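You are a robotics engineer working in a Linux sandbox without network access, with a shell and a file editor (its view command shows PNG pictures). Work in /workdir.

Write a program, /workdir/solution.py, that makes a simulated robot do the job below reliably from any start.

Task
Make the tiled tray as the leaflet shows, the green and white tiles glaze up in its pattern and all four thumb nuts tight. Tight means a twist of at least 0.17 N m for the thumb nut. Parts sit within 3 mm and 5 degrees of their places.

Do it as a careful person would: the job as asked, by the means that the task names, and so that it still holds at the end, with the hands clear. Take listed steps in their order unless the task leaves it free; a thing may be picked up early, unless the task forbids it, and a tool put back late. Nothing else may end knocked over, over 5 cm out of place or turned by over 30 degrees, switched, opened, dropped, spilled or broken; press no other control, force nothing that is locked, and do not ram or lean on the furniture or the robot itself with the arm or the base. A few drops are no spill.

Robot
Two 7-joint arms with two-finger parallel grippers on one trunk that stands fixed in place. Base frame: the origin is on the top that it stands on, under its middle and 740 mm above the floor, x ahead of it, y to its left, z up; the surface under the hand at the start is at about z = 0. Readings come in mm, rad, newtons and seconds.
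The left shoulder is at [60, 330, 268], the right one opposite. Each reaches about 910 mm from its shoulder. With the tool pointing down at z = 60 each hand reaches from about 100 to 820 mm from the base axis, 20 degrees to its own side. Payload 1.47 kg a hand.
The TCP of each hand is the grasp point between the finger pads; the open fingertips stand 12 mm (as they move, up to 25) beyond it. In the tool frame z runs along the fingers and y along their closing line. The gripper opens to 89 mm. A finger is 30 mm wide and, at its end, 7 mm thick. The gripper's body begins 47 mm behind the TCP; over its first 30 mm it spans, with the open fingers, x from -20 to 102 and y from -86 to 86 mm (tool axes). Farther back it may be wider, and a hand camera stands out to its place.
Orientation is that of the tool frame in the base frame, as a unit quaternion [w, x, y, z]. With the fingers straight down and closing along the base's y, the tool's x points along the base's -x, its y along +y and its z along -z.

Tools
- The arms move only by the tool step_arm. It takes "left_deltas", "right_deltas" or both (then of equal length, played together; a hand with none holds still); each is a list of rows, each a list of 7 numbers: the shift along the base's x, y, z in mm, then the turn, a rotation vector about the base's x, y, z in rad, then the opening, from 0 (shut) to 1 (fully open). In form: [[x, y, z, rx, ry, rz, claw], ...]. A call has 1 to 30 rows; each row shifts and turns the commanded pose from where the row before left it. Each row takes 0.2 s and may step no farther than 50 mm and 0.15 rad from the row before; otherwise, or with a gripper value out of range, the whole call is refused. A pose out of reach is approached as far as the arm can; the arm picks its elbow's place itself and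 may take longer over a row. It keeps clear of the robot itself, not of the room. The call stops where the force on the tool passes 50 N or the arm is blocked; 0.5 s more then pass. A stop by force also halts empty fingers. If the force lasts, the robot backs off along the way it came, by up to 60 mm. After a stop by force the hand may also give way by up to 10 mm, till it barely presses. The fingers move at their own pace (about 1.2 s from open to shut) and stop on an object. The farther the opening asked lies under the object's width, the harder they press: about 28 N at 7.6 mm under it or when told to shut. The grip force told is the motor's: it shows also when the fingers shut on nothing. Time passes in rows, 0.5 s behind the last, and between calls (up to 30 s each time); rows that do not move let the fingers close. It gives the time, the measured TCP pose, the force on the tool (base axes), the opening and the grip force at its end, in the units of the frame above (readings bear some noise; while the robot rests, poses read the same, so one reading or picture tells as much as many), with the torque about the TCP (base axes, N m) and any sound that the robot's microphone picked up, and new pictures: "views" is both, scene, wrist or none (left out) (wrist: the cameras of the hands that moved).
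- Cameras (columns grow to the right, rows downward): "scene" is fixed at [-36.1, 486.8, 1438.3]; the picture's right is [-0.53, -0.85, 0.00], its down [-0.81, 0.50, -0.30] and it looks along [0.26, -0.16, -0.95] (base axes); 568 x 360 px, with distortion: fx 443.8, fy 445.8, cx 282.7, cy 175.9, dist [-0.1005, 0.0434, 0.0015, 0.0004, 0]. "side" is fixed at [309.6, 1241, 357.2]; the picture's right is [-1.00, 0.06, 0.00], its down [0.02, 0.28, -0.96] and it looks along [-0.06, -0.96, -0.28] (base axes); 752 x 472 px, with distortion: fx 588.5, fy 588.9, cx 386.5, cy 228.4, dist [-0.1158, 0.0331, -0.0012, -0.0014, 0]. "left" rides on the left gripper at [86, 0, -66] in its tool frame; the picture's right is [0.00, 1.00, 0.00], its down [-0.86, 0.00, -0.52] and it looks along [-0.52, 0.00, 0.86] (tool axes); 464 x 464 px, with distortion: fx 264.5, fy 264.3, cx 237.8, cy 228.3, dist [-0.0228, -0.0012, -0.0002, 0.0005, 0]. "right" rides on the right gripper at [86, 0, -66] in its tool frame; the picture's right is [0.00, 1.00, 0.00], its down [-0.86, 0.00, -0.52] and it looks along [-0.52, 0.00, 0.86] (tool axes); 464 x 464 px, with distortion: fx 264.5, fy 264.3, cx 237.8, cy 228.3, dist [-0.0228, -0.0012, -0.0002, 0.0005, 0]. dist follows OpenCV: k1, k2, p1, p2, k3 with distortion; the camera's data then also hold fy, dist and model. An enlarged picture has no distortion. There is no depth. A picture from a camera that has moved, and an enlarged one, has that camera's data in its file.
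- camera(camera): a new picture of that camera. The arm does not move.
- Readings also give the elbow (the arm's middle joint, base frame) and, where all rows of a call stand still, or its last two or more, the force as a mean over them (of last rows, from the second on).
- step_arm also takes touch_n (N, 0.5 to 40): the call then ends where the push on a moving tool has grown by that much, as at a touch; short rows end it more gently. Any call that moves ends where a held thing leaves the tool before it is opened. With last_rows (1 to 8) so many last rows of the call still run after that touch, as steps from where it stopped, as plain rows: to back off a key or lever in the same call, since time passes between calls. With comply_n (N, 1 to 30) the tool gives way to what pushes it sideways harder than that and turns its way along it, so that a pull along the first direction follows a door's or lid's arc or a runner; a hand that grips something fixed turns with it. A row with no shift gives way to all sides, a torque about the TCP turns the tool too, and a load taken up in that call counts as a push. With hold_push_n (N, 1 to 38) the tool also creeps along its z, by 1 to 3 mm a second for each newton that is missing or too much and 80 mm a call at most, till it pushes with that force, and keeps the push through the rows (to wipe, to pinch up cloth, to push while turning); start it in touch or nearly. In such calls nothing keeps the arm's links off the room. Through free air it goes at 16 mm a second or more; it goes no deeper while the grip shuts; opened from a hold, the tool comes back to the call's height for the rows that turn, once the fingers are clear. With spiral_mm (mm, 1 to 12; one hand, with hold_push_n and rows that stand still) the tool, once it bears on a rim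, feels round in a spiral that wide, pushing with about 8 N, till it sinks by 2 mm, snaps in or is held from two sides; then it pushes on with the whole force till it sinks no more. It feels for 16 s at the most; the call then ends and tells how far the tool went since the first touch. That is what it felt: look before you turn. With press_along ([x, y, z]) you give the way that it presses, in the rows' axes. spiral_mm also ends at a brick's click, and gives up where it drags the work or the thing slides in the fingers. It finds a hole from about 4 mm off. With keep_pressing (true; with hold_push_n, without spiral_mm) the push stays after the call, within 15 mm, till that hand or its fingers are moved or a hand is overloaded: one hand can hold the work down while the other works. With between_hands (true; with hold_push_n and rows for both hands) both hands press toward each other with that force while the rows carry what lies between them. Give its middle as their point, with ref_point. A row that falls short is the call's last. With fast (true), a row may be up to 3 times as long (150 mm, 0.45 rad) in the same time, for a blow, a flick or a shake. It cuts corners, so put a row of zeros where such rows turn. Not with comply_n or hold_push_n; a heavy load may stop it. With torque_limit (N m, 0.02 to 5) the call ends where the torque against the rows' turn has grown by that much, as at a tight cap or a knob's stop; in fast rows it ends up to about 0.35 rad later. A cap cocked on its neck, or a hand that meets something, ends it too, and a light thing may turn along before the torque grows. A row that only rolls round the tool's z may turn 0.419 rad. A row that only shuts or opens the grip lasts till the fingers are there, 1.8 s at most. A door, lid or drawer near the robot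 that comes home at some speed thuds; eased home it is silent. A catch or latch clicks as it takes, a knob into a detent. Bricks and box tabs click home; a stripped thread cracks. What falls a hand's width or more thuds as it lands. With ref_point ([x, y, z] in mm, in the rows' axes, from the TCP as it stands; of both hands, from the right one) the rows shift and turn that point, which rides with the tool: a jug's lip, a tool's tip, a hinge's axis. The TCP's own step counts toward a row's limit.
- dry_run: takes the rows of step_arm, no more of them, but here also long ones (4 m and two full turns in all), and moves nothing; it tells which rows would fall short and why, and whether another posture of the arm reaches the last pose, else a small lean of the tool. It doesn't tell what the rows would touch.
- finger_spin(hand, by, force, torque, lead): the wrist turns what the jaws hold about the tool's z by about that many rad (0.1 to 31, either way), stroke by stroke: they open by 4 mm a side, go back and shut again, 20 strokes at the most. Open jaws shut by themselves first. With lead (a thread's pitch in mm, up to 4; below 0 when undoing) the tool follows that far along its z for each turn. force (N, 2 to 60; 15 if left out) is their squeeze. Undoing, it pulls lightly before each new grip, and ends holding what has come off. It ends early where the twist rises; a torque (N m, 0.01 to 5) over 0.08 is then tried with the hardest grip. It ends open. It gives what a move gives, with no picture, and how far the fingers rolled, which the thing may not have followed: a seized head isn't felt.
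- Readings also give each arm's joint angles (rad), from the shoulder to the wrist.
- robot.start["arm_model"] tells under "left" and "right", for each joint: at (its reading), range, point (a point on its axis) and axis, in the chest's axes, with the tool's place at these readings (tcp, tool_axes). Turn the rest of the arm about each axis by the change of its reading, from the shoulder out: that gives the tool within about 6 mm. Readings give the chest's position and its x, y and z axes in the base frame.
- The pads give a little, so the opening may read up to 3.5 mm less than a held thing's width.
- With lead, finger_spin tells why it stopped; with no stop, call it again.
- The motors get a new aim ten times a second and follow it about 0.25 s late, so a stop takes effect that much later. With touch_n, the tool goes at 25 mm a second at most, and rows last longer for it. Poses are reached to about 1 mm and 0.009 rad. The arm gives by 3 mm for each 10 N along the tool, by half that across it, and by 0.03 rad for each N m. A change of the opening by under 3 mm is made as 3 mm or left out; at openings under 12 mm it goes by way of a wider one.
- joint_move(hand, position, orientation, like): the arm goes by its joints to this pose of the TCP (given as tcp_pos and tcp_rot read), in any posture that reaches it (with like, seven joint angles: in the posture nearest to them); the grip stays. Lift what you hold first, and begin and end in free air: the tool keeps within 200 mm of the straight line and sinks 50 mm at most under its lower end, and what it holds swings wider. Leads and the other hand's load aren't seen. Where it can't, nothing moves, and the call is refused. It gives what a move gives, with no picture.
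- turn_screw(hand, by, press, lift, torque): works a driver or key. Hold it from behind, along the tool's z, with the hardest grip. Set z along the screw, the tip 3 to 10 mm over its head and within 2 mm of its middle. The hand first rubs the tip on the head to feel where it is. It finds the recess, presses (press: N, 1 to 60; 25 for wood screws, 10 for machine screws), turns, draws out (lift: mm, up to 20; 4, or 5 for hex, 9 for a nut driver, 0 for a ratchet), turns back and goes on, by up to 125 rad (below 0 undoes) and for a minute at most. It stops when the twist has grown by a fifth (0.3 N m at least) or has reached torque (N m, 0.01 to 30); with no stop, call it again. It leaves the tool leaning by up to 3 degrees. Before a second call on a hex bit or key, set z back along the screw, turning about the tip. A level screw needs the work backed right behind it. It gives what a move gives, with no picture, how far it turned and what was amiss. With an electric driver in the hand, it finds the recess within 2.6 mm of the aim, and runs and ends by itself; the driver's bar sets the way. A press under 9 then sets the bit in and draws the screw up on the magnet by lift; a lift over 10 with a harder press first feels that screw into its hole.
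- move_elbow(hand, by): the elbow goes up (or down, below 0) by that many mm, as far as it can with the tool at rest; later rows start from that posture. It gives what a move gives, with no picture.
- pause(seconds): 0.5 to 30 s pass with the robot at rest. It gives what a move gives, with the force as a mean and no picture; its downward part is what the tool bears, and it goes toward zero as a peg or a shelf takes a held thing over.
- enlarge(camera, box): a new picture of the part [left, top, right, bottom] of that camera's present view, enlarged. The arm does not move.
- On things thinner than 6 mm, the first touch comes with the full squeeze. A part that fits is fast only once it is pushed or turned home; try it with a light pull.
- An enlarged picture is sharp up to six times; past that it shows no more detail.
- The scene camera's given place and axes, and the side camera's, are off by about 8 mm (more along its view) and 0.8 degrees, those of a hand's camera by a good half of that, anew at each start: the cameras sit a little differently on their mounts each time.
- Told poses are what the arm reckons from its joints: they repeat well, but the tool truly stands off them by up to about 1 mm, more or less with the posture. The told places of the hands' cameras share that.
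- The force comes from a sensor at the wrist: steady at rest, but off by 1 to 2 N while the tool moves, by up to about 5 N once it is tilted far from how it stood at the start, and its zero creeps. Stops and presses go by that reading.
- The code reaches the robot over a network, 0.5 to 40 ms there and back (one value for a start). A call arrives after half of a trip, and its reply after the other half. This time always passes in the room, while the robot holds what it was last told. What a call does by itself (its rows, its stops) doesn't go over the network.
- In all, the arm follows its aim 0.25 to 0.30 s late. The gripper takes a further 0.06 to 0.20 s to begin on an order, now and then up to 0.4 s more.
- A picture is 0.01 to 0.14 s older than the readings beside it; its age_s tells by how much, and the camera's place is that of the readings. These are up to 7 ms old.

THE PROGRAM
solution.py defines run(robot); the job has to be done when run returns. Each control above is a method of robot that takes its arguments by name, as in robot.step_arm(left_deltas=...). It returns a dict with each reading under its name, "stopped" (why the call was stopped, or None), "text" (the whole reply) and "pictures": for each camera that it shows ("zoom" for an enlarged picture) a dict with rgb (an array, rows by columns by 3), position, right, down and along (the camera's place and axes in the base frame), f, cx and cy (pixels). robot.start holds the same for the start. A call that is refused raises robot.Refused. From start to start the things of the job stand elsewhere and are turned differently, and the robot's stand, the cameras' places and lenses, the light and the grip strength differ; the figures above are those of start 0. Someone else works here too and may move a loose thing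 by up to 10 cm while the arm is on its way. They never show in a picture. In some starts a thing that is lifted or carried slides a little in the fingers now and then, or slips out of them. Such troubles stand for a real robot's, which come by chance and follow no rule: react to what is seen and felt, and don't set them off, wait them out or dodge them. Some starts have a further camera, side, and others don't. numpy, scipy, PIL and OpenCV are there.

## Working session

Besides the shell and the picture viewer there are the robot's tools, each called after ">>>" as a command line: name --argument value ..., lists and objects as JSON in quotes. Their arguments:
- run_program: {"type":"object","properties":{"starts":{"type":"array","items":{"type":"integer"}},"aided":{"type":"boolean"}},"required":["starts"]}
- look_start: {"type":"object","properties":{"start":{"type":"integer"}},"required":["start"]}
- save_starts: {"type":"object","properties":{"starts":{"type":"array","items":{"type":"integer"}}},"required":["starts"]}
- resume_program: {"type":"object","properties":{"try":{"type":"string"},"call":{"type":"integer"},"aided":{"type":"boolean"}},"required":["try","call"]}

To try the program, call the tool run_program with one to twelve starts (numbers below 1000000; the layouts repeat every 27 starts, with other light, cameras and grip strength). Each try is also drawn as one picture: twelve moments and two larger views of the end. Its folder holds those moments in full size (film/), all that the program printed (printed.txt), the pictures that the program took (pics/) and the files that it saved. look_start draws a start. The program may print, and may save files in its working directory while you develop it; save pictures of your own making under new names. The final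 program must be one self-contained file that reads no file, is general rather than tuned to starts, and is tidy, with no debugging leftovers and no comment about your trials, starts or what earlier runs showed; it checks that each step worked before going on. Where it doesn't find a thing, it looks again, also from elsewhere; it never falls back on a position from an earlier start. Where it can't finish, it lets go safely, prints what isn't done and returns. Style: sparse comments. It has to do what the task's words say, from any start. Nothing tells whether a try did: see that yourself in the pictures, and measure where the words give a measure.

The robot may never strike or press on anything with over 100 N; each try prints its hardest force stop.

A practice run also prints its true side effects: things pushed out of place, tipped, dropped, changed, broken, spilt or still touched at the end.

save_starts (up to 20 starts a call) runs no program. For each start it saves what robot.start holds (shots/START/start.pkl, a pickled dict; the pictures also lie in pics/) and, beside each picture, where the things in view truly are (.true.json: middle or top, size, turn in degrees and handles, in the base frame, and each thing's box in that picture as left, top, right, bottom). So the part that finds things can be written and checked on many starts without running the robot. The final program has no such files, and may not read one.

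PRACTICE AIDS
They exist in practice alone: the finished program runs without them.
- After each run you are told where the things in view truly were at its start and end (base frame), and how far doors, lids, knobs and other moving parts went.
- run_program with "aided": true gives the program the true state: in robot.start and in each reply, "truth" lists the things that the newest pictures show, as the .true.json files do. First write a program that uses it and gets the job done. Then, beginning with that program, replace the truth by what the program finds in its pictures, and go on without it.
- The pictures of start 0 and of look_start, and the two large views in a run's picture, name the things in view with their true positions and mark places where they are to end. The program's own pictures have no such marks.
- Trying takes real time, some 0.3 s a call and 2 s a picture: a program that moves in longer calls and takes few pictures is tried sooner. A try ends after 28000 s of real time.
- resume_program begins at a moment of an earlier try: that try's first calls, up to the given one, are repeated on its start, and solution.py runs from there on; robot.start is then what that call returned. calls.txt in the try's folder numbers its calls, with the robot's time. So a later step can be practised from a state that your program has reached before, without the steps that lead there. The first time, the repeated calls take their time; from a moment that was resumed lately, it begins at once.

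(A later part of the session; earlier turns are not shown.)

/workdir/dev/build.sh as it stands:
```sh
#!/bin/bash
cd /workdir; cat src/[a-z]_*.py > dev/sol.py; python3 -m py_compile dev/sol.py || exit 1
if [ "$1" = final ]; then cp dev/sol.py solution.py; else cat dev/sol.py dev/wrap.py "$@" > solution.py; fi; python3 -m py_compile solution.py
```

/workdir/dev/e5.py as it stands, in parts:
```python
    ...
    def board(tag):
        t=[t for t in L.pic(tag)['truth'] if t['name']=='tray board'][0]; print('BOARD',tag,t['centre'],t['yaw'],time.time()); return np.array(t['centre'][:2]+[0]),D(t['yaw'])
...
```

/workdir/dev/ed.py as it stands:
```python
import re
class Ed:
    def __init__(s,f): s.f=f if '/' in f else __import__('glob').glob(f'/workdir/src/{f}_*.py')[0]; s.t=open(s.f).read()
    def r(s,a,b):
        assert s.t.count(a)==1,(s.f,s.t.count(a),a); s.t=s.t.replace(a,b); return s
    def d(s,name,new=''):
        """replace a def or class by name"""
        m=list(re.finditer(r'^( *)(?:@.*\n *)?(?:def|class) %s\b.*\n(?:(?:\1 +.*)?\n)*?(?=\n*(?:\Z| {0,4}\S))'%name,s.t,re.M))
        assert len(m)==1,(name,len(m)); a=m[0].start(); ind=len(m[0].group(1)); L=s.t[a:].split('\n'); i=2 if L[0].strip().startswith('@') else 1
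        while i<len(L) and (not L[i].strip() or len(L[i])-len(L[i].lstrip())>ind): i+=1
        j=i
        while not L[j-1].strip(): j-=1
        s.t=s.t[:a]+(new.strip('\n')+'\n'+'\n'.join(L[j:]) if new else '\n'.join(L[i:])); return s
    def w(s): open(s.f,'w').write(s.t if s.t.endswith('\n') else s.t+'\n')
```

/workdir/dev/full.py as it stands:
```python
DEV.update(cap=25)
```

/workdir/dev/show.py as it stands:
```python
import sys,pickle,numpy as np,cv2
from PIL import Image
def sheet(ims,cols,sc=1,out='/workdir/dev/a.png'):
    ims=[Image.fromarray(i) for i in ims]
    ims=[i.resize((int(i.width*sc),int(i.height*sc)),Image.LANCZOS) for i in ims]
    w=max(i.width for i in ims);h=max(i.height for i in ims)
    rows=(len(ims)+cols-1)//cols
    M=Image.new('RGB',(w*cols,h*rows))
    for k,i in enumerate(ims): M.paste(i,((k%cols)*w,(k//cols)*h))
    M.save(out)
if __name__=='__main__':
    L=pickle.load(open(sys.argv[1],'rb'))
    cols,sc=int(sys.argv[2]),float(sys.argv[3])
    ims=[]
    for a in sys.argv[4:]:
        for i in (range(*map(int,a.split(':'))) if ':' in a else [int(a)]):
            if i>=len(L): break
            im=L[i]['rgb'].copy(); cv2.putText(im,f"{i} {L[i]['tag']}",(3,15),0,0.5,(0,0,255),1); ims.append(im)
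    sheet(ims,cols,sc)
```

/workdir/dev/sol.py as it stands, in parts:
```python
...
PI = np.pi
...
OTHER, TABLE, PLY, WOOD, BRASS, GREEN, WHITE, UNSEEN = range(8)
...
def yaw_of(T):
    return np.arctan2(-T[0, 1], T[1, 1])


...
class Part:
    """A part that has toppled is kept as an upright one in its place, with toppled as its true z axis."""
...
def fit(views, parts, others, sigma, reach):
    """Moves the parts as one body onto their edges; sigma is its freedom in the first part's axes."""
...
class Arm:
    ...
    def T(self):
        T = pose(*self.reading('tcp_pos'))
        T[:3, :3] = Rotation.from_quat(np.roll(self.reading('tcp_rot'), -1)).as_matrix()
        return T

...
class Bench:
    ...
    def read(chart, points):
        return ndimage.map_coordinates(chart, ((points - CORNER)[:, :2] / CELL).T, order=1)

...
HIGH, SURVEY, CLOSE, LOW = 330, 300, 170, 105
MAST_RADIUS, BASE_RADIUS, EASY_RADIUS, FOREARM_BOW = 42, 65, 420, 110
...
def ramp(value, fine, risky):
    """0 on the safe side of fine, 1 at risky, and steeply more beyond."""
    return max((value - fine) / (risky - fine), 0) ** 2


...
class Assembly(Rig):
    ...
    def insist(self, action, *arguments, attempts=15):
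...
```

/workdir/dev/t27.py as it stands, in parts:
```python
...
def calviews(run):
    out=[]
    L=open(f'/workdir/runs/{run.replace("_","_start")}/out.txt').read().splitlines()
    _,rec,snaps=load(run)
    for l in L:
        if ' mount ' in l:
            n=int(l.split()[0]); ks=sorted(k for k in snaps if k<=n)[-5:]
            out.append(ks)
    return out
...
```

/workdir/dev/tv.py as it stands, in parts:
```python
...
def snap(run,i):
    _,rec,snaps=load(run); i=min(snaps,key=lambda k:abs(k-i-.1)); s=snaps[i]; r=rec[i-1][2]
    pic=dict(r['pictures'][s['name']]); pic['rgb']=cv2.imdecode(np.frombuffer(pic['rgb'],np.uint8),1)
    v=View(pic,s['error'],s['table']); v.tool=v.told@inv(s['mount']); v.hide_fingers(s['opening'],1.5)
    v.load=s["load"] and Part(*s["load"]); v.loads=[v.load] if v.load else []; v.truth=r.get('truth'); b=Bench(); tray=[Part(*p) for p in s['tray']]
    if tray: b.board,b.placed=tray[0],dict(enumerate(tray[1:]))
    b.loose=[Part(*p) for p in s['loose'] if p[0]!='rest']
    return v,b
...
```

View /workdir/dev/a.png

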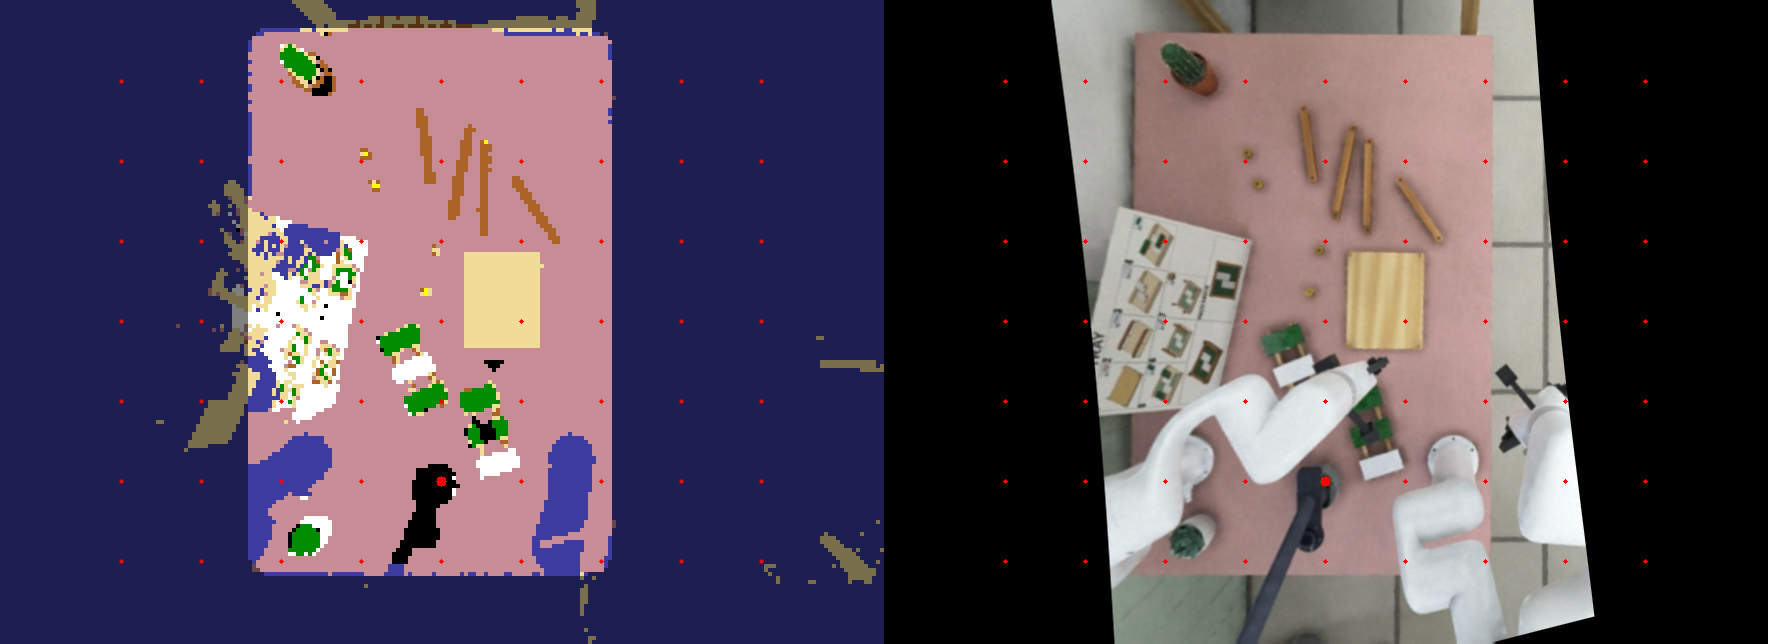

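```bash
cd /workdir; python3 - <<'EOF'
import sys; sys.path.insert(0,'/workdir/dev')
from ed import Ed
Ed('d').r('''        bend, flank = np.linalg.det([forearm, T[:3, 2], side]), side * arm.outward * FOREARM_BOW
''','''        bend, leaning_back = np.linalg.det([[forearm, T[:3, 2], side], [arm.shoulder - elbow, side, [0, 0, 1]]])
        flank = side * arm.outward * (FOREARM_BOW + 0.7 * max(leaning_back, 0))  # such an elbow drifts sideways
''').r("for radius in (250, 340) for bearing","for radius in (250, 340, 460) for bearing").r('''        for (dislike, z), arm, slant, yaw in itertools.product(((0, height), (2.5, SURVEY)), arms,
                                                               (0.45, 0.65, 0.85), np.arange(16) * PI / 8):
''','''        stands = [(0, height, 0.45), (0.3, height, 0.65), (1.3, height, 0.85),
                  (2.5, SURVEY, 0.45), (2.8, SURVEY, 0.65), (3, SURVEY, 0.85), (3.3, SURVEY, 1.3)]
        for (dislike, z, slant), arm, yaw in itertools.product(stands, arms, np.arange(16) * PI / 8):
''').r(" + dislike + unwanted + ramp(slant, 0.45, 0.8), arm, T))"," + dislike + unwanted, arm, T))").w()
Ed('e').r("job.insist(job.survey, attempts=4)","job.insist(job.survey)").r("def insist(self, action, *arguments, attempts=15):","def insist(self, action, *arguments):").r("for attempt in range(attempts):","for attempt in range(ATTEMPTS):").r("if attempt == attempts - 1:","if attempt == ATTEMPTS - 1:").r("MOST_HEEL = 0.96","ATTEMPTS = 15\nMOST_HEEL = 0.96").w()
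EOF
dev/build.sh dev/full.py; W=175 dev/lg 027_109 455 530 "rummage\| go \|unwind"
```

```text
455 gauge_load L -> ['0.95/0.67/0.15'] grasp(0.1,-0.3,-25.1|-0.1 t0.5) 
455 track -> True ['0.84/0.19/0.29'] b(404.9,311.0,0.0|-77.5) 
461 touch (448.9,229.9,35.1|12.6 t0.5) 3 -> 17.57 F[-0.9 -0.9 0.6] dev[ 0. -0.3 5.3] open48.6
461 circle 0.80
464 touch (448.9,229.9,35.1|12.6 t0.5) 3 -> 17.07 F[-1.4 -0.7 0.4] dev[ 0. -0.5 5.3] open48.6
467 gauge_load L -> ['0.90/0.68/0.15'] grasp(0.1,-0.3,-25.1|-0.0 t0.7) 
467 track -> True ['0.87/0.20/0.30'] b(406.0,310.8,0.0|-77.6) 
473 touch (449.7,230.6,35.1|12.5 t0.7) 3 -> 18.69 F[-0.8 -0.5 0.7] dev[0.2 0.1 4.9] open48.6
473 circle 0.80
475 touch (449.7,230.6,35.1|12.5 t0.7) 3 -> 18.39 F[-1.3 -0.7 0.5] dev[-0. 0.4 5. ] open48.6
478 gauge_load L -> ['0.90/0.68/0.15'] grasp(0.1,-0.3,-25.1|-0.0 t0.8) 
478 track -> True ['0.87/0.19/0.29'] b(405.4,311.1,0.0|-77.3) 
484 touch (450.8,229.9,35.1|12.8 t0.8) 3 -> 18.84 F[-1. -0.7 0.7] dev[ 0.2 0.2 -2.2] open48.6
484 circle 0.80
487 touch (450.8,229.9,35.1|12.8 t0.8) 3 -> 17.94 F[-1. -0.8 0.7] dev[-0.3 -0.1 -2.2] open48.6
490 gauge_load L -> ['0.92/0.68/0.15'] grasp(0.1,-0.3,-25.1|-0.0 t0.9) 
490 track -> True ['0.97/0.19/0.30'] b(405.6,311.1,0.0|-77.1) 
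496 touch (449.7,229.6,35.1|13.0 t0.9) 3 -> 17.29 F[-1.1 -0.8 0.7] dev[ 0.5 -0.3 2.1] open48.6
496 circle 0.80
498 touch (449.7,229.6,35.1|13.0 t0.9) 3 -> 16.89 F[-0.3 -0.7 -0.1] dev[0.3 0. 2.1] open48.6
498 free_hands
499 set_aside L
500 gauge_load L -> ['0.83/0.68/0.15', '0.83/0.68/0.15', '0.83/0.68/0.15'] grasp(-0.0,-0.3,-24.8|0.0 t0.9) 
503 touch (350.2,40.4,24.8|43.1 t0.9) 6 -> -0.29 F[-0.3 -0.9 0.4] dev[ 0.3 0.3 -4.3] open48.6
508 track -> True ['0.91/0.62/0.09'] b(403.6,311.0,0.0|-77.5) 
510 track -> True ['0.92/0.63/0.09'] b(403.6,310.7,0.0|-77.5) 
510 put_in S7
510 pick R gt(350.5,40.3,0.0|42.9) (0.0,0.0,25.1|-0.0) 3.14 67.00
518 touch (349.3,38.6,25.1|-136.8) 0 -> -0.34 F[ 0.5 -0.2 -0.1] dev[ 0.4 -0.2 -7. ] open67.2
522 gauge_load R -> ['1.00/0.67/0.17'] grasp(-0.0,0.1,-25.3|0.1) 
522 track -> True ['0.86/0.20/0.29'] b(406.5,310.7,0.0|-77.3) 
528 touch (450.8,229.3,35.3|12.6) 3 -> 18.04 F[-0.8 -0.3 0.5] dev[-0.6 1.3 -4.3] open48.6
528 circle 0.80
```

```bash
cd /workdir; W=175 dev/lg 027_109 355 455 "rummage\| go \|unwind" | cut -c1-140; cd dev; python3 tv.py 4 1.05 027_109:455 455n 508 522
```

```text
355 track -> True ['0.93/0.71/0.15'] b(401.8,311.3,0.0|-78.0) 
355 drag gt(363.9,249.4,10.0|102.8) (362.5,251.1,10.0|102.0)
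358 touch (363.9,249.4,41.0|-167.2) 4 -> 0.12 F[-0.6 -0.5 0.9] dev[ 0.3 -0.2 3.5] open56.0
363 track -> True ['0.96/0.72/0.15'] b(402.3,311.2,0.0|-78.0) 
363 put_in S6
363 pick L gt(197.1,618.4,12.0|18.3) (0.0,0.0,25.1|-0.0) 3.14 67.00
368 touch (196.8,618.7,37.1|-161.8) 0 -> 0.76 F[-0.2 -0.8 0.6] dev[ 0.6 -0.1 5.5] open66.8
370 MISHAP the green tile slipped out of the fingers
370 free_hands
370 forget gt(196.7,618.6,59.6|-161.5)
372 track -> True ['0.95/0.55/0.10'] b(402.2,311.2,0.0|-78.0) 
376 + new gt(193.8,616.7,12.0|19.8) 
376 examine gt(193.8,616.7,12.0|19.8)
382 RECOG 0.89 gt(193.7,616.8,11.4|19.9 t2.5) None 
382 examine -> True clutter 170
386 track -> True ['0.95/0.57/0.09'] b(402.0,311.4,0.0|-78.1) 
386 put_in S6
386 pick L gt(193.7,616.6,12.0|19.9) (0.0,0.0,25.1|-0.0) 0 67.00
391 touch (194.3,617.2,37.1|19.8) 0 -> -0.34 F[-0.5 -0.4 0.5] dev[ 0.1 -0.1 -6.9] open66.8
395 gauge_load L -> ['1.00/0.67/0.15'] grasp(0.5,-0.3,-25.4|0.1) 
395 track -> True ['0.85/0.19/0.30'] b(402.8,310.9,0.0|-77.8) 
400 touch (359.8,392.4,35.4|-168.0) 3 -> -0.36 F[-0.3 -0.8 0.6] dev[ 0.5 -0.4 -5.7] open48.6
401 gauge_load L -> ['1.00/0.48/0.28'] grasp(0.6,-0.2,-25.1|0.2) 
402 drag gt(359.7,392.1,10.0|-168.1) (362.0,379.9,10.0|-167.8)
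406 touch (359.7,392.1,41.0|101.9) 4 -> 0.22 F[-0.1 -0.5 1.3] dev[ 0.3 -0.1 3.2] open55.3
411 track -> True ['0.89/0.64/0.09'] b(401.9,310.9,0.0|-78.0) 
411 drag gt(364.0,380.5,10.0|-168.3) (361.4,380.0,10.0|-168.0)
414 touch (364.0,380.5,41.0|101.7) 4 -> 0.22 F[-0.3 -0.7 0.6] dev[-0.1 -0.2 1.5] open56.0
419 track -> True ['0.88/0.64/0.09'] b(402.0,311.1,0.0|-78.0) 
419 drag gt(363.8,380.0,10.0|-168.3) (361.5,380.2,10.0|-168.0)
422 touch (363.8,380.0,41.0|101.7) 4 -> -0.18 F[-0.2 -0.8 0.6] dev[ 0.2 -0.5 -6.5] open56.0
427 track -> True ['0.90/0.64/0.09'] b(402.3,311.0,0.0|-78.0) 
427 drag gt(363.7,379.9,10.0|-168.4) (361.7,380.0,10.0|-168.0)
430 touch (363.7,379.9,41.0|101.6) 4 -> 0.22 F[-0.4 -0.8 0.9] dev[ 0.8 -0.2 -2.7] open56.0
435 track -> True ['0.90/0.64/0.09'] b(402.3,311.1,0.0|-78.0) 
435 put_in S7
435 pick L gt(223.0,539.5,12.0|18.3) (0.0,0.0,25.1|-0.0) 3.14 67.00
440 touch (222.0,540.8,37.1|-161.7) 0 -> -0.54 F[-0.1 -0.6 0.5] dev[-0.2 -0.4 6.7] open66.8
444 gauge_load L -> ['0.90/0.67/0.15'] grasp(0.1,-0.3,-25.1|-0.1 t0.3) 
444 track -> True ['0.92/0.19/0.30'] b(404.4,311.1,0.0|-77.4) 
450 touch (448.4,230.0,35.1|12.7 t0.3) 3 -> 17.98 F[-1.1 -0.9 0.4] dev[ 0.1 -0.3 3.4] open48.6
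450 circle 0.80
452 touch (448.4,230.0,35.1|12.7 t0.3) 3 -> 17.58 F[-0.9 -1. 0.3] dev[ 0.5 -0.4 3.4] open48.6
455 gauge_load L -> ['0.95/0.67/0.15'] grasp(0.1,-0.3,-25.1|-0.1 t0.5) 
455 track -> True ['0.84/0.19/0.29'] b(404.9,311.0,0.0|-77.5) 
```

View /workdir/dev/a.png

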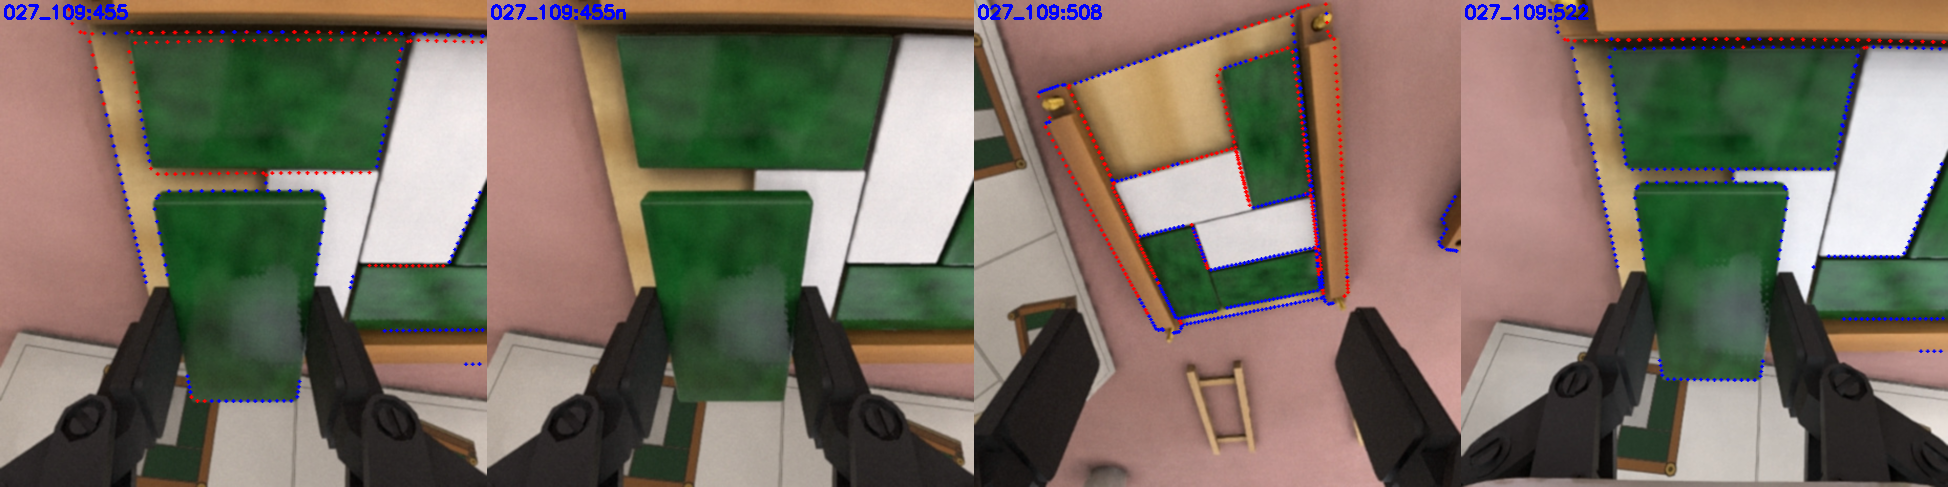

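```bash
cd /workdir/dev; cat > t35.py <<'EOF'
from tv import *
import collections,sol
def track(b,view,tiles,play=2):
    frame=[p for p in b.tray if p.material!=BRASS and (tiles or not p.is_tile)]
    trial=[Part(p.kind,p.T) for p in frame]
    for p in trial: p.inlaid=p.is_tile
    r=fit([view],trial,[p for p in b.parts if p not in frame],play*np.array([1,1,.5,.001,.001,.005]),play+1)
    return r,trial[0].T
R=collections.defaultdict(list)
for d in sorted(glob.glob('/workdir/runs/027_*')):
    run=d.split('/')[-1].replace('start',''); L=open(d+'/out.txt').read().splitlines(); fresh=False
    for a,l in zip(L,L[1:]):
        if 'put_in' in l: fresh=True
        if 'gauge_load' in a and ' track ' in l and fresh:
            fresh=False; n=int(l.split()[0]); v,b=snap(run,n); k=len(b.placed)//2
            if k<1: continue
            row=[]
            for tiles in (0,1):
                r,T=track(b,v,tiles); o=inv(b.board.T)@T; row+=[*o[:2,3],np.degrees(yaw_of(o)),r.support]
            R[k].append(row)
            if max(np.abs(row[:2]+row[4:6]))>1.5: print(run,n,k,np.array(row))
for k in sorted(R):
    a=np.array(R[k]); print(k,len(a),'rms',np.sqrt((a**2).mean(0)),'minsupport',a[:,[3,7]].min(0))
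EOF
python3 t35.py; cd ..; W=150 dev/lg 027_109 530 700 "rummage\| go \|unwind\|circle\|gauge" | cut -c1-130
```

```text
027_108 633 6 [-0.31  1.64 -0.18  1.    0.19  0.19 -0.27  0.88]
027_109 444 3 [ 0.41  1.99  0.56  0.9   0.4  -0.16 -0.12  0.89]
027_109 522 3 [ 0.75  2.79  0.21  0.85  0.11 -0.29 -0.01  0.95]
027_109 702 4 [-0.62 -1.52  0.02  0.99  0.02 -0.58 -0.11  0.83]
027_109 830 4 [-0.26 -2.01 -0.01  0.99  0.09 -1.3  -0.03  0.8 ]
027_109 1200 6 [-2.09  0.5  -0.17  0.91 -0.52  0.26  0.05  0.87]
027_112 230 3 [ 0.19 -1.82 -0.14  0.94  0.41 -0.57  0.11  0.9 ]
027_113 585 5 [ 1.83 -1.22  0.03  0.96  0.47 -1.1   0.    0.92]
027_113 734 6 [ 1.61 -1.49  0.17  0.96  1.81 -1.27  0.18  0.98]
027_114 114 1 [-0.22 -1.6   0.15  0.94 -0.22 -1.6   0.15  0.94]
027_114 357 3 [-0.2  -1.74  0.03  0.97  0.24 -0.23  0.11  0.8 ]
027_131 356 3 [-0.46 -2.49  0.18  0.9  -0.48 -0.23  0.19  0.85]
1 22 rms [0.29 0.62 0.07 0.97 0.33 0.62 0.07 0.95] minsupport [0.9  0.83]
2 22 rms [0.43 0.53 0.11 0.95 0.39 0.49 0.14 0.94] minsupport [0.84 0.84]
3 23 rms [0.31 1.21 0.17 0.94 0.26 0.46 0.13 0.9 ] minsupport [0.75 0.79]
4 24 rms [0.49 0.81 0.14 0.89 0.33 0.56 0.11 0.88] minsupport [0.73 0.75]
5 22 rms [0.61 0.47 0.13 0.94 0.43 0.5  0.13 0.92] minsupport [0.74 0.79]
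6 23 rms [0.76 0.75 0.14 0.95 0.57 0.5  0.13 0.94] minsupport [0.76 0.81]
531 touch (450.8,229.3,35.3|12.6) 3 -> -0.26 F[-0.3 -0.5 0.6] dev[-0.8 0.5 -4.3] open48.6
533 drag gt(450.0,229.8,10.0|12.4) (447.9,242.1,10.0|12.7)
537 touch (450.0,229.8,41.0|-77.6) 4 -> -0.98 F[-0.1 0.2 0.8] dev[ 0.4 -0.4 -5.4] open55.3
545 track -> True ['0.90/0.60/0.09'] b(404.0,311.2,0.0|-77.3) 
545 drag gt(446.3,240.4,10.0|12.7) (445.4,242.6,10.0|12.7)
548 touch (446.3,240.4,41.0|102.7) 4 -> 0.22 F[-0.3 -1. 0.8] dev[-0.4 0.2 6. ] open56.0
553 track -> True ['0.90/0.62/0.09'] b(404.1,311.4,0.0|-77.4) 
553 drag gt(445.6,241.0,10.0|12.7) (445.4,242.8,10.0|12.6)
556 touch (445.6,241.0,41.0|102.7) 4 -> -0.08 F[-0.5 -0.9 1.1] dev[-0.3 -0. -4.3] open56.0
562 track -> True ['0.88/0.65/0.09'] b(404.2,311.3,0.0|-77.4) 
562 put_in S8
562 pick R sr(649.6,-40.2,0.0|125.2) (-14.0,0.0,36.4|-0.0) 3.14 36.00
567 touch (641.2,-28.9,36.4|-54.9) 0 -> 0.60 F[0.3 0.1 0.2] dev[-0.5 0.7 -4.8] open36.4
574 track -> True ['0.78/0.21/0.19'] b(403.2,311.3,0.0|-77.1) 
580 touch (412.7,199.5,47.8|12.9 t2.2) 3 -> 18.30 F[-0.1 0. 0.3] dev[ 0.3 -0.1 2.2] open17.8
583 touch (412.7,199.5,47.8|12.9 t2.2) 3 -> 1.30 F[0.3 0.2 0.5] dev[0.8 0.2 2.2] open17.8
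586 touch (412.7,199.5,47.8|12.9 t2.2) 3 -> 0.90 F[0. 0.5 0. ] dev[ 0.8 0.4 -2. ] open17.8
589 touch (412.7,199.5,47.8|12.9 t2.2) 3 -> 0.60 F[0.4 0.6 0.1] dev[ 0.2 0.5 -2. ] open17.8
592 touch (412.7,199.5,47.8|12.9 t2.2) 3 -> 0.50 F[0. 0.3 0.2] dev[ 0.1 0.3 -2. ] open17.8
596 track -> True ['0.97/0.21/0.19'] b(402.9,311.2,0.0|-77.3) 
601 touch (411.9,199.3,47.5|12.7 t2.6) 3 -> 0.99 F[0.5 0. 0.2] dev[ 0.2 0.6 -2.9] open17.8
604 touch (411.9,199.3,47.5|12.7 t2.6) 3 -> 0.89 F[-0.4 -0.8 1.9] dev[ 0.2 0.2 -2.9] open17.8
607 touch (411.9,199.3,47.5|12.7 t2.6) 3 -> 0.89 F[0.6 0.2 0.1] dev[-0.2 0.1 3.3] open17.8
610 touch (411.9,199.3,47.5|12.7 t2.6) 3 -> 0.39 F[ 0.1 -0.1 0.6] dev[-0.4 0.7 3.3] open17.8
613 touch (411.9,199.3,47.5|12.7 t2.6) 3 -> 0.29 F[0.3 0.3 0.2] dev[0.1 1. 1.1] open17.8
617 track -> True ['1.00/0.21/0.21'] b(402.6,311.3,0.0|-77.4) 
623 touch (411.1,200.4,47.0|12.6 t2.9) 3 -> 17.48 F[0.4 0.3 0.2] dev[0.6 0.1 6. ] open17.8
627 touch (411.1,200.4,47.0|12.6 t2.9) 3 -> 14.38 F[ 0.4 -0.7 -0.7] dev[ 1.1 -0.1 -0.2] open17.8
629 touch (411.1,200.4,47.0|12.6 t2.9) 3 -> 1.08 F[0.4 0.2 0.3] dev[1. 0.2 1.8] open17.8
632 touch (411.1,200.4,47.0|12.6 t2.9) 3 -> 0.78 F[ 0.6 0.2 -0.2] dev[0.2 0.4 1.7] open17.8
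635 touch (411.1,200.4,47.0|12.6 t2.9) 3 -> 0.68 F[ 0.5 0.4 -0.1] dev[0.6 0.5 2. ] open17.8
639 track -> True ['0.74/0.20/0.26'] b(402.7,312.0,0.0|-77.3) 
644 touch (412.5,199.9,46.9|12.7 t2.9) 3 -> 1.02 F[0.3 0.3 0.3] dev[0.3 0.2 0.4] open17.8
647 touch (412.5,199.9,46.9|12.7 t2.9) 3 -> 0.72 F[ 0.2 -0.3 0.9] dev[-0.1 0.5 0.7] open17.8
650 touch (412.5,199.9,46.9|12.7 t2.9) 3 -> 0.62 F[ 0.1 -0.3 0.8] dev[0.3 0. 2.7] open17.8
653 touch (412.5,199.9,46.9|12.7 t2.9) 3 -> 0.42 F[0.5 0.2 1.3] dev[ 0.2 0.5 -1.3] open17.8
656 touch (412.5,199.9,46.9|12.7 t2.9) 3 -> 0.32 F[ 0.2 -0.4 1.6] dev[-0.9 0.6 -1.3] open17.8
660 track -> True ['0.75/0.20/0.18'] b(403.1,312.2,0.0|-77.2) 
665 touch (411.3,199.7,46.2|12.7 t3.5) 3 -> 1.12 F[ 0.3 0.1 -0.1] dev[0.7 0.1 0.6] open17.8
668 touch (411.3,199.7,46.2|12.7 t3.5) 3 -> 1.02 F[0.4 0. 1.2] dev[ 0.2 -0.3 0.6] open17.8
671 touch (411.3,199.7,46.2|12.7 t3.5) 3 -> 0.72 F[ 0.4 -0.9 2.3] dev[-0.5 -0.1 0.6] open17.8
674 touch (411.3,199.7,46.2|12.7 t3.5) 3 -> 0.62 F[ 0.1 -0.5 1.4] dev[-0.5 -0.5 0.6] open17.8
677 touch (411.3,199.7,46.2|12.7 t3.5) 3 -> 0.52 F[0.7 0.4 0.2] dev[-0.1 0.1 0.6] open17.8
678 free_hands
679 set_aside R
683 touch (457.7,-46.2,35.5|-17.2 t3.0) 6 -> 1.45 F[-0.3 -0.2 1.4] dev[0.6 0.8 1.5] open17.8
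690 track -> True ['0.88/0.57/0.09'] b(404.1,312.4,0.0|-77.4) 
692 track -> True ['0.88/0.61/0.10'] b(404.3,312.1,0.0|-77.4) 
692 put_in S8
692 pick L sr(470.8,-49.0,0.0|-17.2) (-14.0,0.0,36.4|-0.0) 3.14 36.00
698 touch (487.3,-54.2,36.4|162.9) 0 -> -0.20 F[-0.9 -0.6 1.3] dev[-0.1 0.1 -1.9] open36.0
```

```bash
cd /workdir; W=150 dev/lg 027_109 574 613 | grep gauge | cut -c1-130; W=150 dev/lg 027_109 700 900 "rummage\| go \|unwind\|circle" | cut -c1-130 | awk 'NR<14 || NR>62' | head -60; cd dev; python3 tv.py 4 1.05 027_109:584n 602n 690n 708n
```

```text
574 gauge_load R -> ['0.95/0.55/0.08'] grasp(14.2,0.1,-38.4|-0.0 t2.2) 
584 gauge_load R -> ['0.90/0.41/0.25'] grasp(14.5,0.4,-36.4|0.2) 
587 gauge_load R -> ['0.90/0.43/0.13'] grasp(12.7,0.4,-35.8|0.3) 
590 gauge_load R -> ['0.92/0.40/0.63'] grasp(12.1,0.4,-35.6|0.3) 
593 gauge_load R -> ['0.92/0.40/0.69'] grasp(13.4,0.4,-35.8|0.3) 
596 gauge_load R -> ['0.95/0.55/0.09'] grasp(14.1,0.1,-38.2|-0.0 t2.6) 
602 gauge_load R -> ['0.90/0.41/0.25'] grasp(14.4,0.4,-35.9|0.3 t0.3) 
605 gauge_load R -> ['0.92/0.41/0.25'] grasp(14.5,0.5,-35.9|0.3 t0.3) 
608 gauge_load R -> ['0.92/0.41/0.25'] grasp(14.6,0.4,-35.8|0.3 t0.3) 
611 gauge_load R -> ['0.90/0.41/0.25'] grasp(14.6,0.4,-35.6|0.3 t0.4) 
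702 gauge_load L -> ['0.94/0.51/0.08'] grasp(13.9,-0.3,-35.8|-0.1) 
702 track -> True ['0.99/0.21/0.21'] b(402.7,312.4,0.0|-77.3) 
707 touch (413.5,201.3,45.8|12.7) 3 -> 0.29 F[-1.1 -0.9 1.5] dev[ 0.3 0.1 -1.5] open17.8
708 gauge_load L -> ['0.92/0.43/0.08'] grasp(13.7,0.1,-33.3|0.3 t1.8) 
710 touch (413.5,201.3,45.8|12.7) 3 -> 0.29 F[-1.2 -0.7 1.9] dev[ 0. 0.2 -1.5] open17.8
711 gauge_load L -> ['0.89/0.43/0.09'] grasp(14.1,0.1,-33.3|0.3 t1.7) 
713 touch (413.5,201.3,45.8|12.7) 3 -> 0.09 F[-1.1 -1. 2. ] dev[ 0.2 0.3 -1.5] open17.8
714 gauge_load L -> ['0.92/0.43/0.09'] grasp(13.9,0.1,-33.3|0.3 t1.7) 
716 touch (413.5,201.3,45.8|12.7) 3 -> -0.11 F[-1.2 -0.4 1.7] dev[-0.5 0. -1.5] open17.8
717 gauge_load L -> ['0.92/0.42/0.08'] grasp(14.3,0.1,-33.3|0.3 t1.7) 
719 touch (413.5,201.3,45.8|12.7) 3 -> -0.21 F[-1.1 -0.6 1.8] dev[-0.6 0.3 -1.5] open17.8
720 gauge_load L -> ['0.90/0.42/0.08'] grasp(14.3,0.1,-33.2|0.3 t1.6) 
723 gauge_load L -> ['0.50/0.50/0.18', '0.90/0.52/0.07', '0.90/0.52/0.07'] grasp(13.9,-0.3,-35.6|-0.1) 
811 touch (366.9,-75.7,33.5|-16.9 t0.4) 6 -> 0.86 F[-0.5 -1. 1.5] dev[-0.5 -0.3 -6. ] open17.8
816 track -> True ['0.83/0.60/0.09'] b(403.6,312.4,0.0|-77.5) 
818 track -> True ['0.85/0.60/0.09'] b(403.7,312.6,0.0|-77.5) 
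818 put_in S8
818 pick R sr(379.4,-80.4,0.0|-17.4) (-14.0,0.0,36.4|-0.0) 3.14 36.00
823 touch (392.6,-84.9,36.4|162.8) 0 -> 0.40 F[0.6 0.1 0.1] dev[-0.2 -0.4 3.5] open37.1
830 gauge_load R -> ['0.95/0.54/0.08'] grasp(13.7,0.1,-38.0|0.0 t2.0) 
830 track -> True ['0.99/0.21/0.23'] b(401.7,312.5,0.0|-77.5) 
835 touch (411.2,200.8,47.5|12.5 t2.0) 3 -> 1.18 F[ 0.7 -0.1 0.5] dev[ 0.1 0.2 -4.1] open17.8
836 gauge_load R -> ['0.92/0.41/0.25'] grasp(14.3,0.4,-35.5|0.3 t0.4) 
838 touch (411.2,200.8,47.5|12.5 t2.0) 3 -> 1.18 F[0.7 0.3 0.6] dev[-0.2 -0.3 -4.1] open17.8
839 gauge_load R -> ['0.92/0.42/0.24'] grasp(14.3,0.5,-35.5|0.3 t0.4) 
841 touch (411.2,200.8,47.5|12.5 t2.0) 3 -> 1.08 F[0.8 0.6 0.9] dev[-0.4 -0.1 -4.1] open17.8
842 gauge_load R -> ['0.92/0.42/0.24'] grasp(14.1,0.5,-35.4|0.3 t0.4) 
844 touch (411.2,200.8,47.5|12.5 t2.0) 3 -> 0.98 F[0.5 0.3 0.5] dev[-0.7 -0.2 -2.1] open17.8
845 gauge_load R -> ['0.91/0.42/0.24'] grasp(14.1,0.5,-35.4|0.3 t0.4) 
847 touch (411.2,200.8,47.5|12.5 t2.0) 3 -> 0.88 F[0.5 0.3 0.6] dev[-0.7 -0.1 -2.1] open17.8
848 gauge_load R -> ['0.91/0.42/0.24'] grasp(14.1,0.5,-35.3|0.3 t0.4) 
851 gauge_load R -> ['0.92/0.54/0.08'] grasp(13.6,0.1,-37.8|0.0 t2.3) 
851 track -> True ['0.99/0.21/0.23'] b(401.3,312.5,0.0|-77.6) 
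856 touch (410.3,200.7,47.2|12.3 t2.3) 3 -> 1.02 F[0.7 0.3 0.4] dev[0.4 0.2 3.1] open17.8
857 gauge_load R -> ['0.92/0.41/0.24'] grasp(14.1,0.5,-35.4|0.4) 
859 touch (410.3,200.7,47.2|12.3 t2.3) 3 -> 1.22 F[0.4 0.3 0.4] dev[-0.3 -0. 3.1] open17.8
860 gauge_load R -> ['0.92/0.41/0.24'] grasp(14.1,0.5,-35.4|0.4) 
862 touch (410.3,200.7,47.2|12.3 t2.3) 3 -> 1.02 F[0.5 0.2 0.7] dev[0.5 0.2 3.1] open17.8
863 gauge_load R -> ['0.91/0.42/0.24'] grasp(14.1,0.5,-35.3|0.3) 
865 touch (410.3,200.7,47.2|12.3 t2.3) 3 -> 0.82 F[0.8 0.3 0.8] dev[-0.8 0.3 3.1] open17.8
866 gauge_load R -> ['0.90/0.41/0.24'] grasp(14.1,0.5,-35.0|0.3) 
868 touch (410.3,200.7,47.2|12.3 t2.3) 3 -> 0.72 F[0.6 0.1 0.6] dev[-0.6 -0.1 3.1] open17.8
869 gauge_load R -> ['0.91/0.42/0.24'] grasp(14.1,0.5,-34.9|0.3) 
872 gauge_load R -> ['0.92/0.54/0.08'] grasp(13.5,0.1,-37.4|0.0 t2.7) 
872 track -> True ['1.00/0.21/0.21'] b(401.1,312.5,0.0|-77.7) 
878 touch (409.7,201.7,46.7|12.3 t2.7) 3 -> 1.22 F[ 0.7 -0.1 1. ] dev[ 0.7 -0.1 -2.3] open17.8
879 gauge_load R -> ['0.92/0.41/0.25'] grasp(14.1,0.5,-35.3|0.3 t0.6) 
881 touch (409.7,201.7,46.7|12.3 t2.7) 3 -> 1.12 F[0.7 0.2 0.8] dev[ 0.7 -0.2 -2.3] open17.8
882 gauge_load R -> ['0.91/0.41/0.66'] grasp(12.9,0.5,-34.9|0.4 t0.4) 
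884 touch (409.7,201.7,46.7|12.3 t2.7) 3 -> 1.02 F[0.8 0.2 0.7] dev[ 0.9 -0.1 -2.3] open17.8
885 gauge_load R -> ['0.92/0.40/0.66'] grasp(12.7,0.5,-34.9|0.4 t0.5) 
887 touch (409.7,201.7,46.7|12.3 t2.7) 3 -> 0.92 F[ 0.5 -0.1 1.1] dev[ 0.4 0.4 -0.3] open17.8
888 gauge_load R -> ['0.90/0.41/0.24'] grasp(13.4,0.5,-34.9|0.3 t0.6) 
890 touch (409.7,201.7,46.7|12.3 t2.7) 3 -> 1.22 F[0.8 0.2 0.6] dev[ 0.3 0.3 -2.3] open17.8
891 gauge_load R -> ['0.90/0.40/0.64'] grasp(12.1,0.6,-34.5|0.4 t0.5) 
894 gauge_load R -> ['0.95/0.54/0.08'] grasp(13.4,0.2,-37.2|0.0 t3.1) 
894 track -> True ['1.00/0.20/0.24'] b(401.1,313.1,0.0|-77.7) 
900 touch (410.7,201.1,46.4|12.3 t3.1) 3 -> 1.19 F[0.5 0.5 0.4] dev[ 0.7 0.1 -3.7] open17.8
```

View /workdir/dev/a.png

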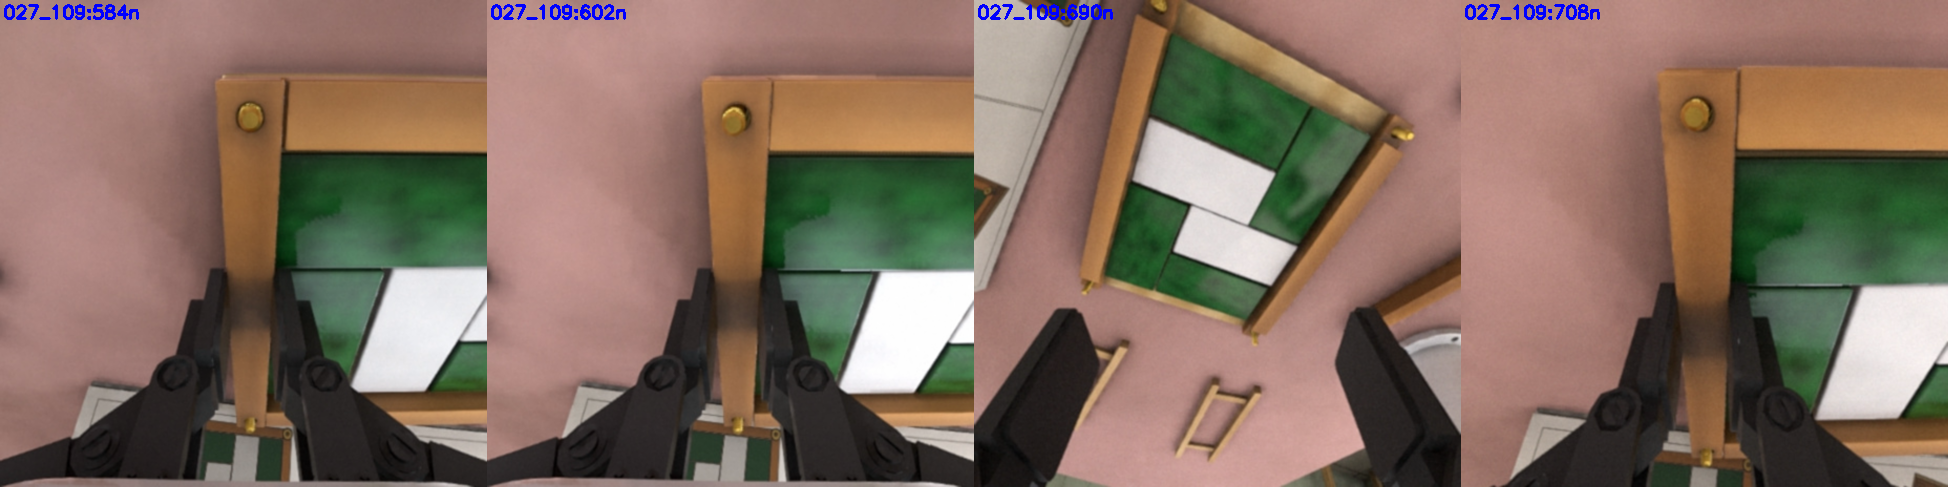

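```bash
cd /workdir && ls && ls src dev keep && wc -l src/* && cat dev/build.sh
```

```text
__pycache__
dev
keep
pics
runs
shots
solution.py
src
start0
dev:
E13.npy
__pycache__
a.png
build.sh
cal.py
cat.py
col.py
dr.py
drops.py
e1.py
e2.py
e3.py
e4.py
e5.py
e6.py
e7.py
ed.py
fake.py
fit0.py
full.py
inject.py
kin0.py
lg
lib0.py
lib1.py
m0.png
m1.png
m2.png
mkres.py
mont.py
quick.py
replay.py
show.py
sol.py
t1.py
t10.py
t11.py
t12.py
t13.py
t14.py
t15.py
t16.py
t17.py
t18.py
t19.py
t2.py
t20.py
t21.py
t22.py
t23.py
t24.py
t25.py
t26.py
t27.py
t28.py
t29.py
t3.py
t30.py
t31.py
t32.py
t33.py
t34.py
t35.py
t4.py
t5.py
t6.py
t7.py
t8.py
t9.py
truth.py
tv.py
wrap.py

keep:
src_021
src_022
src_024
src_026
src_027

src:
a_vision.py
b_arm.py
c_bench.py
d_rig.py
e_job.py
  559 src/a_vision.py
  201 src/b_arm.py
  215 src/c_bench.py
  269 src/d_rig.py
  585 src/e_job.py
 1829 total
#!/bin/bash
cd /workdir; cat src/[a-z]_*.py > dev/sol.py; python3 -m py_compile dev/sol.py || exit 1
if [ "$1" = final ]; then cp dev/sol.py solution.py; else cat dev/sol.py dev/wrap.py "$@" > solution.py; fi; python3 -m py_compile solution.py
```

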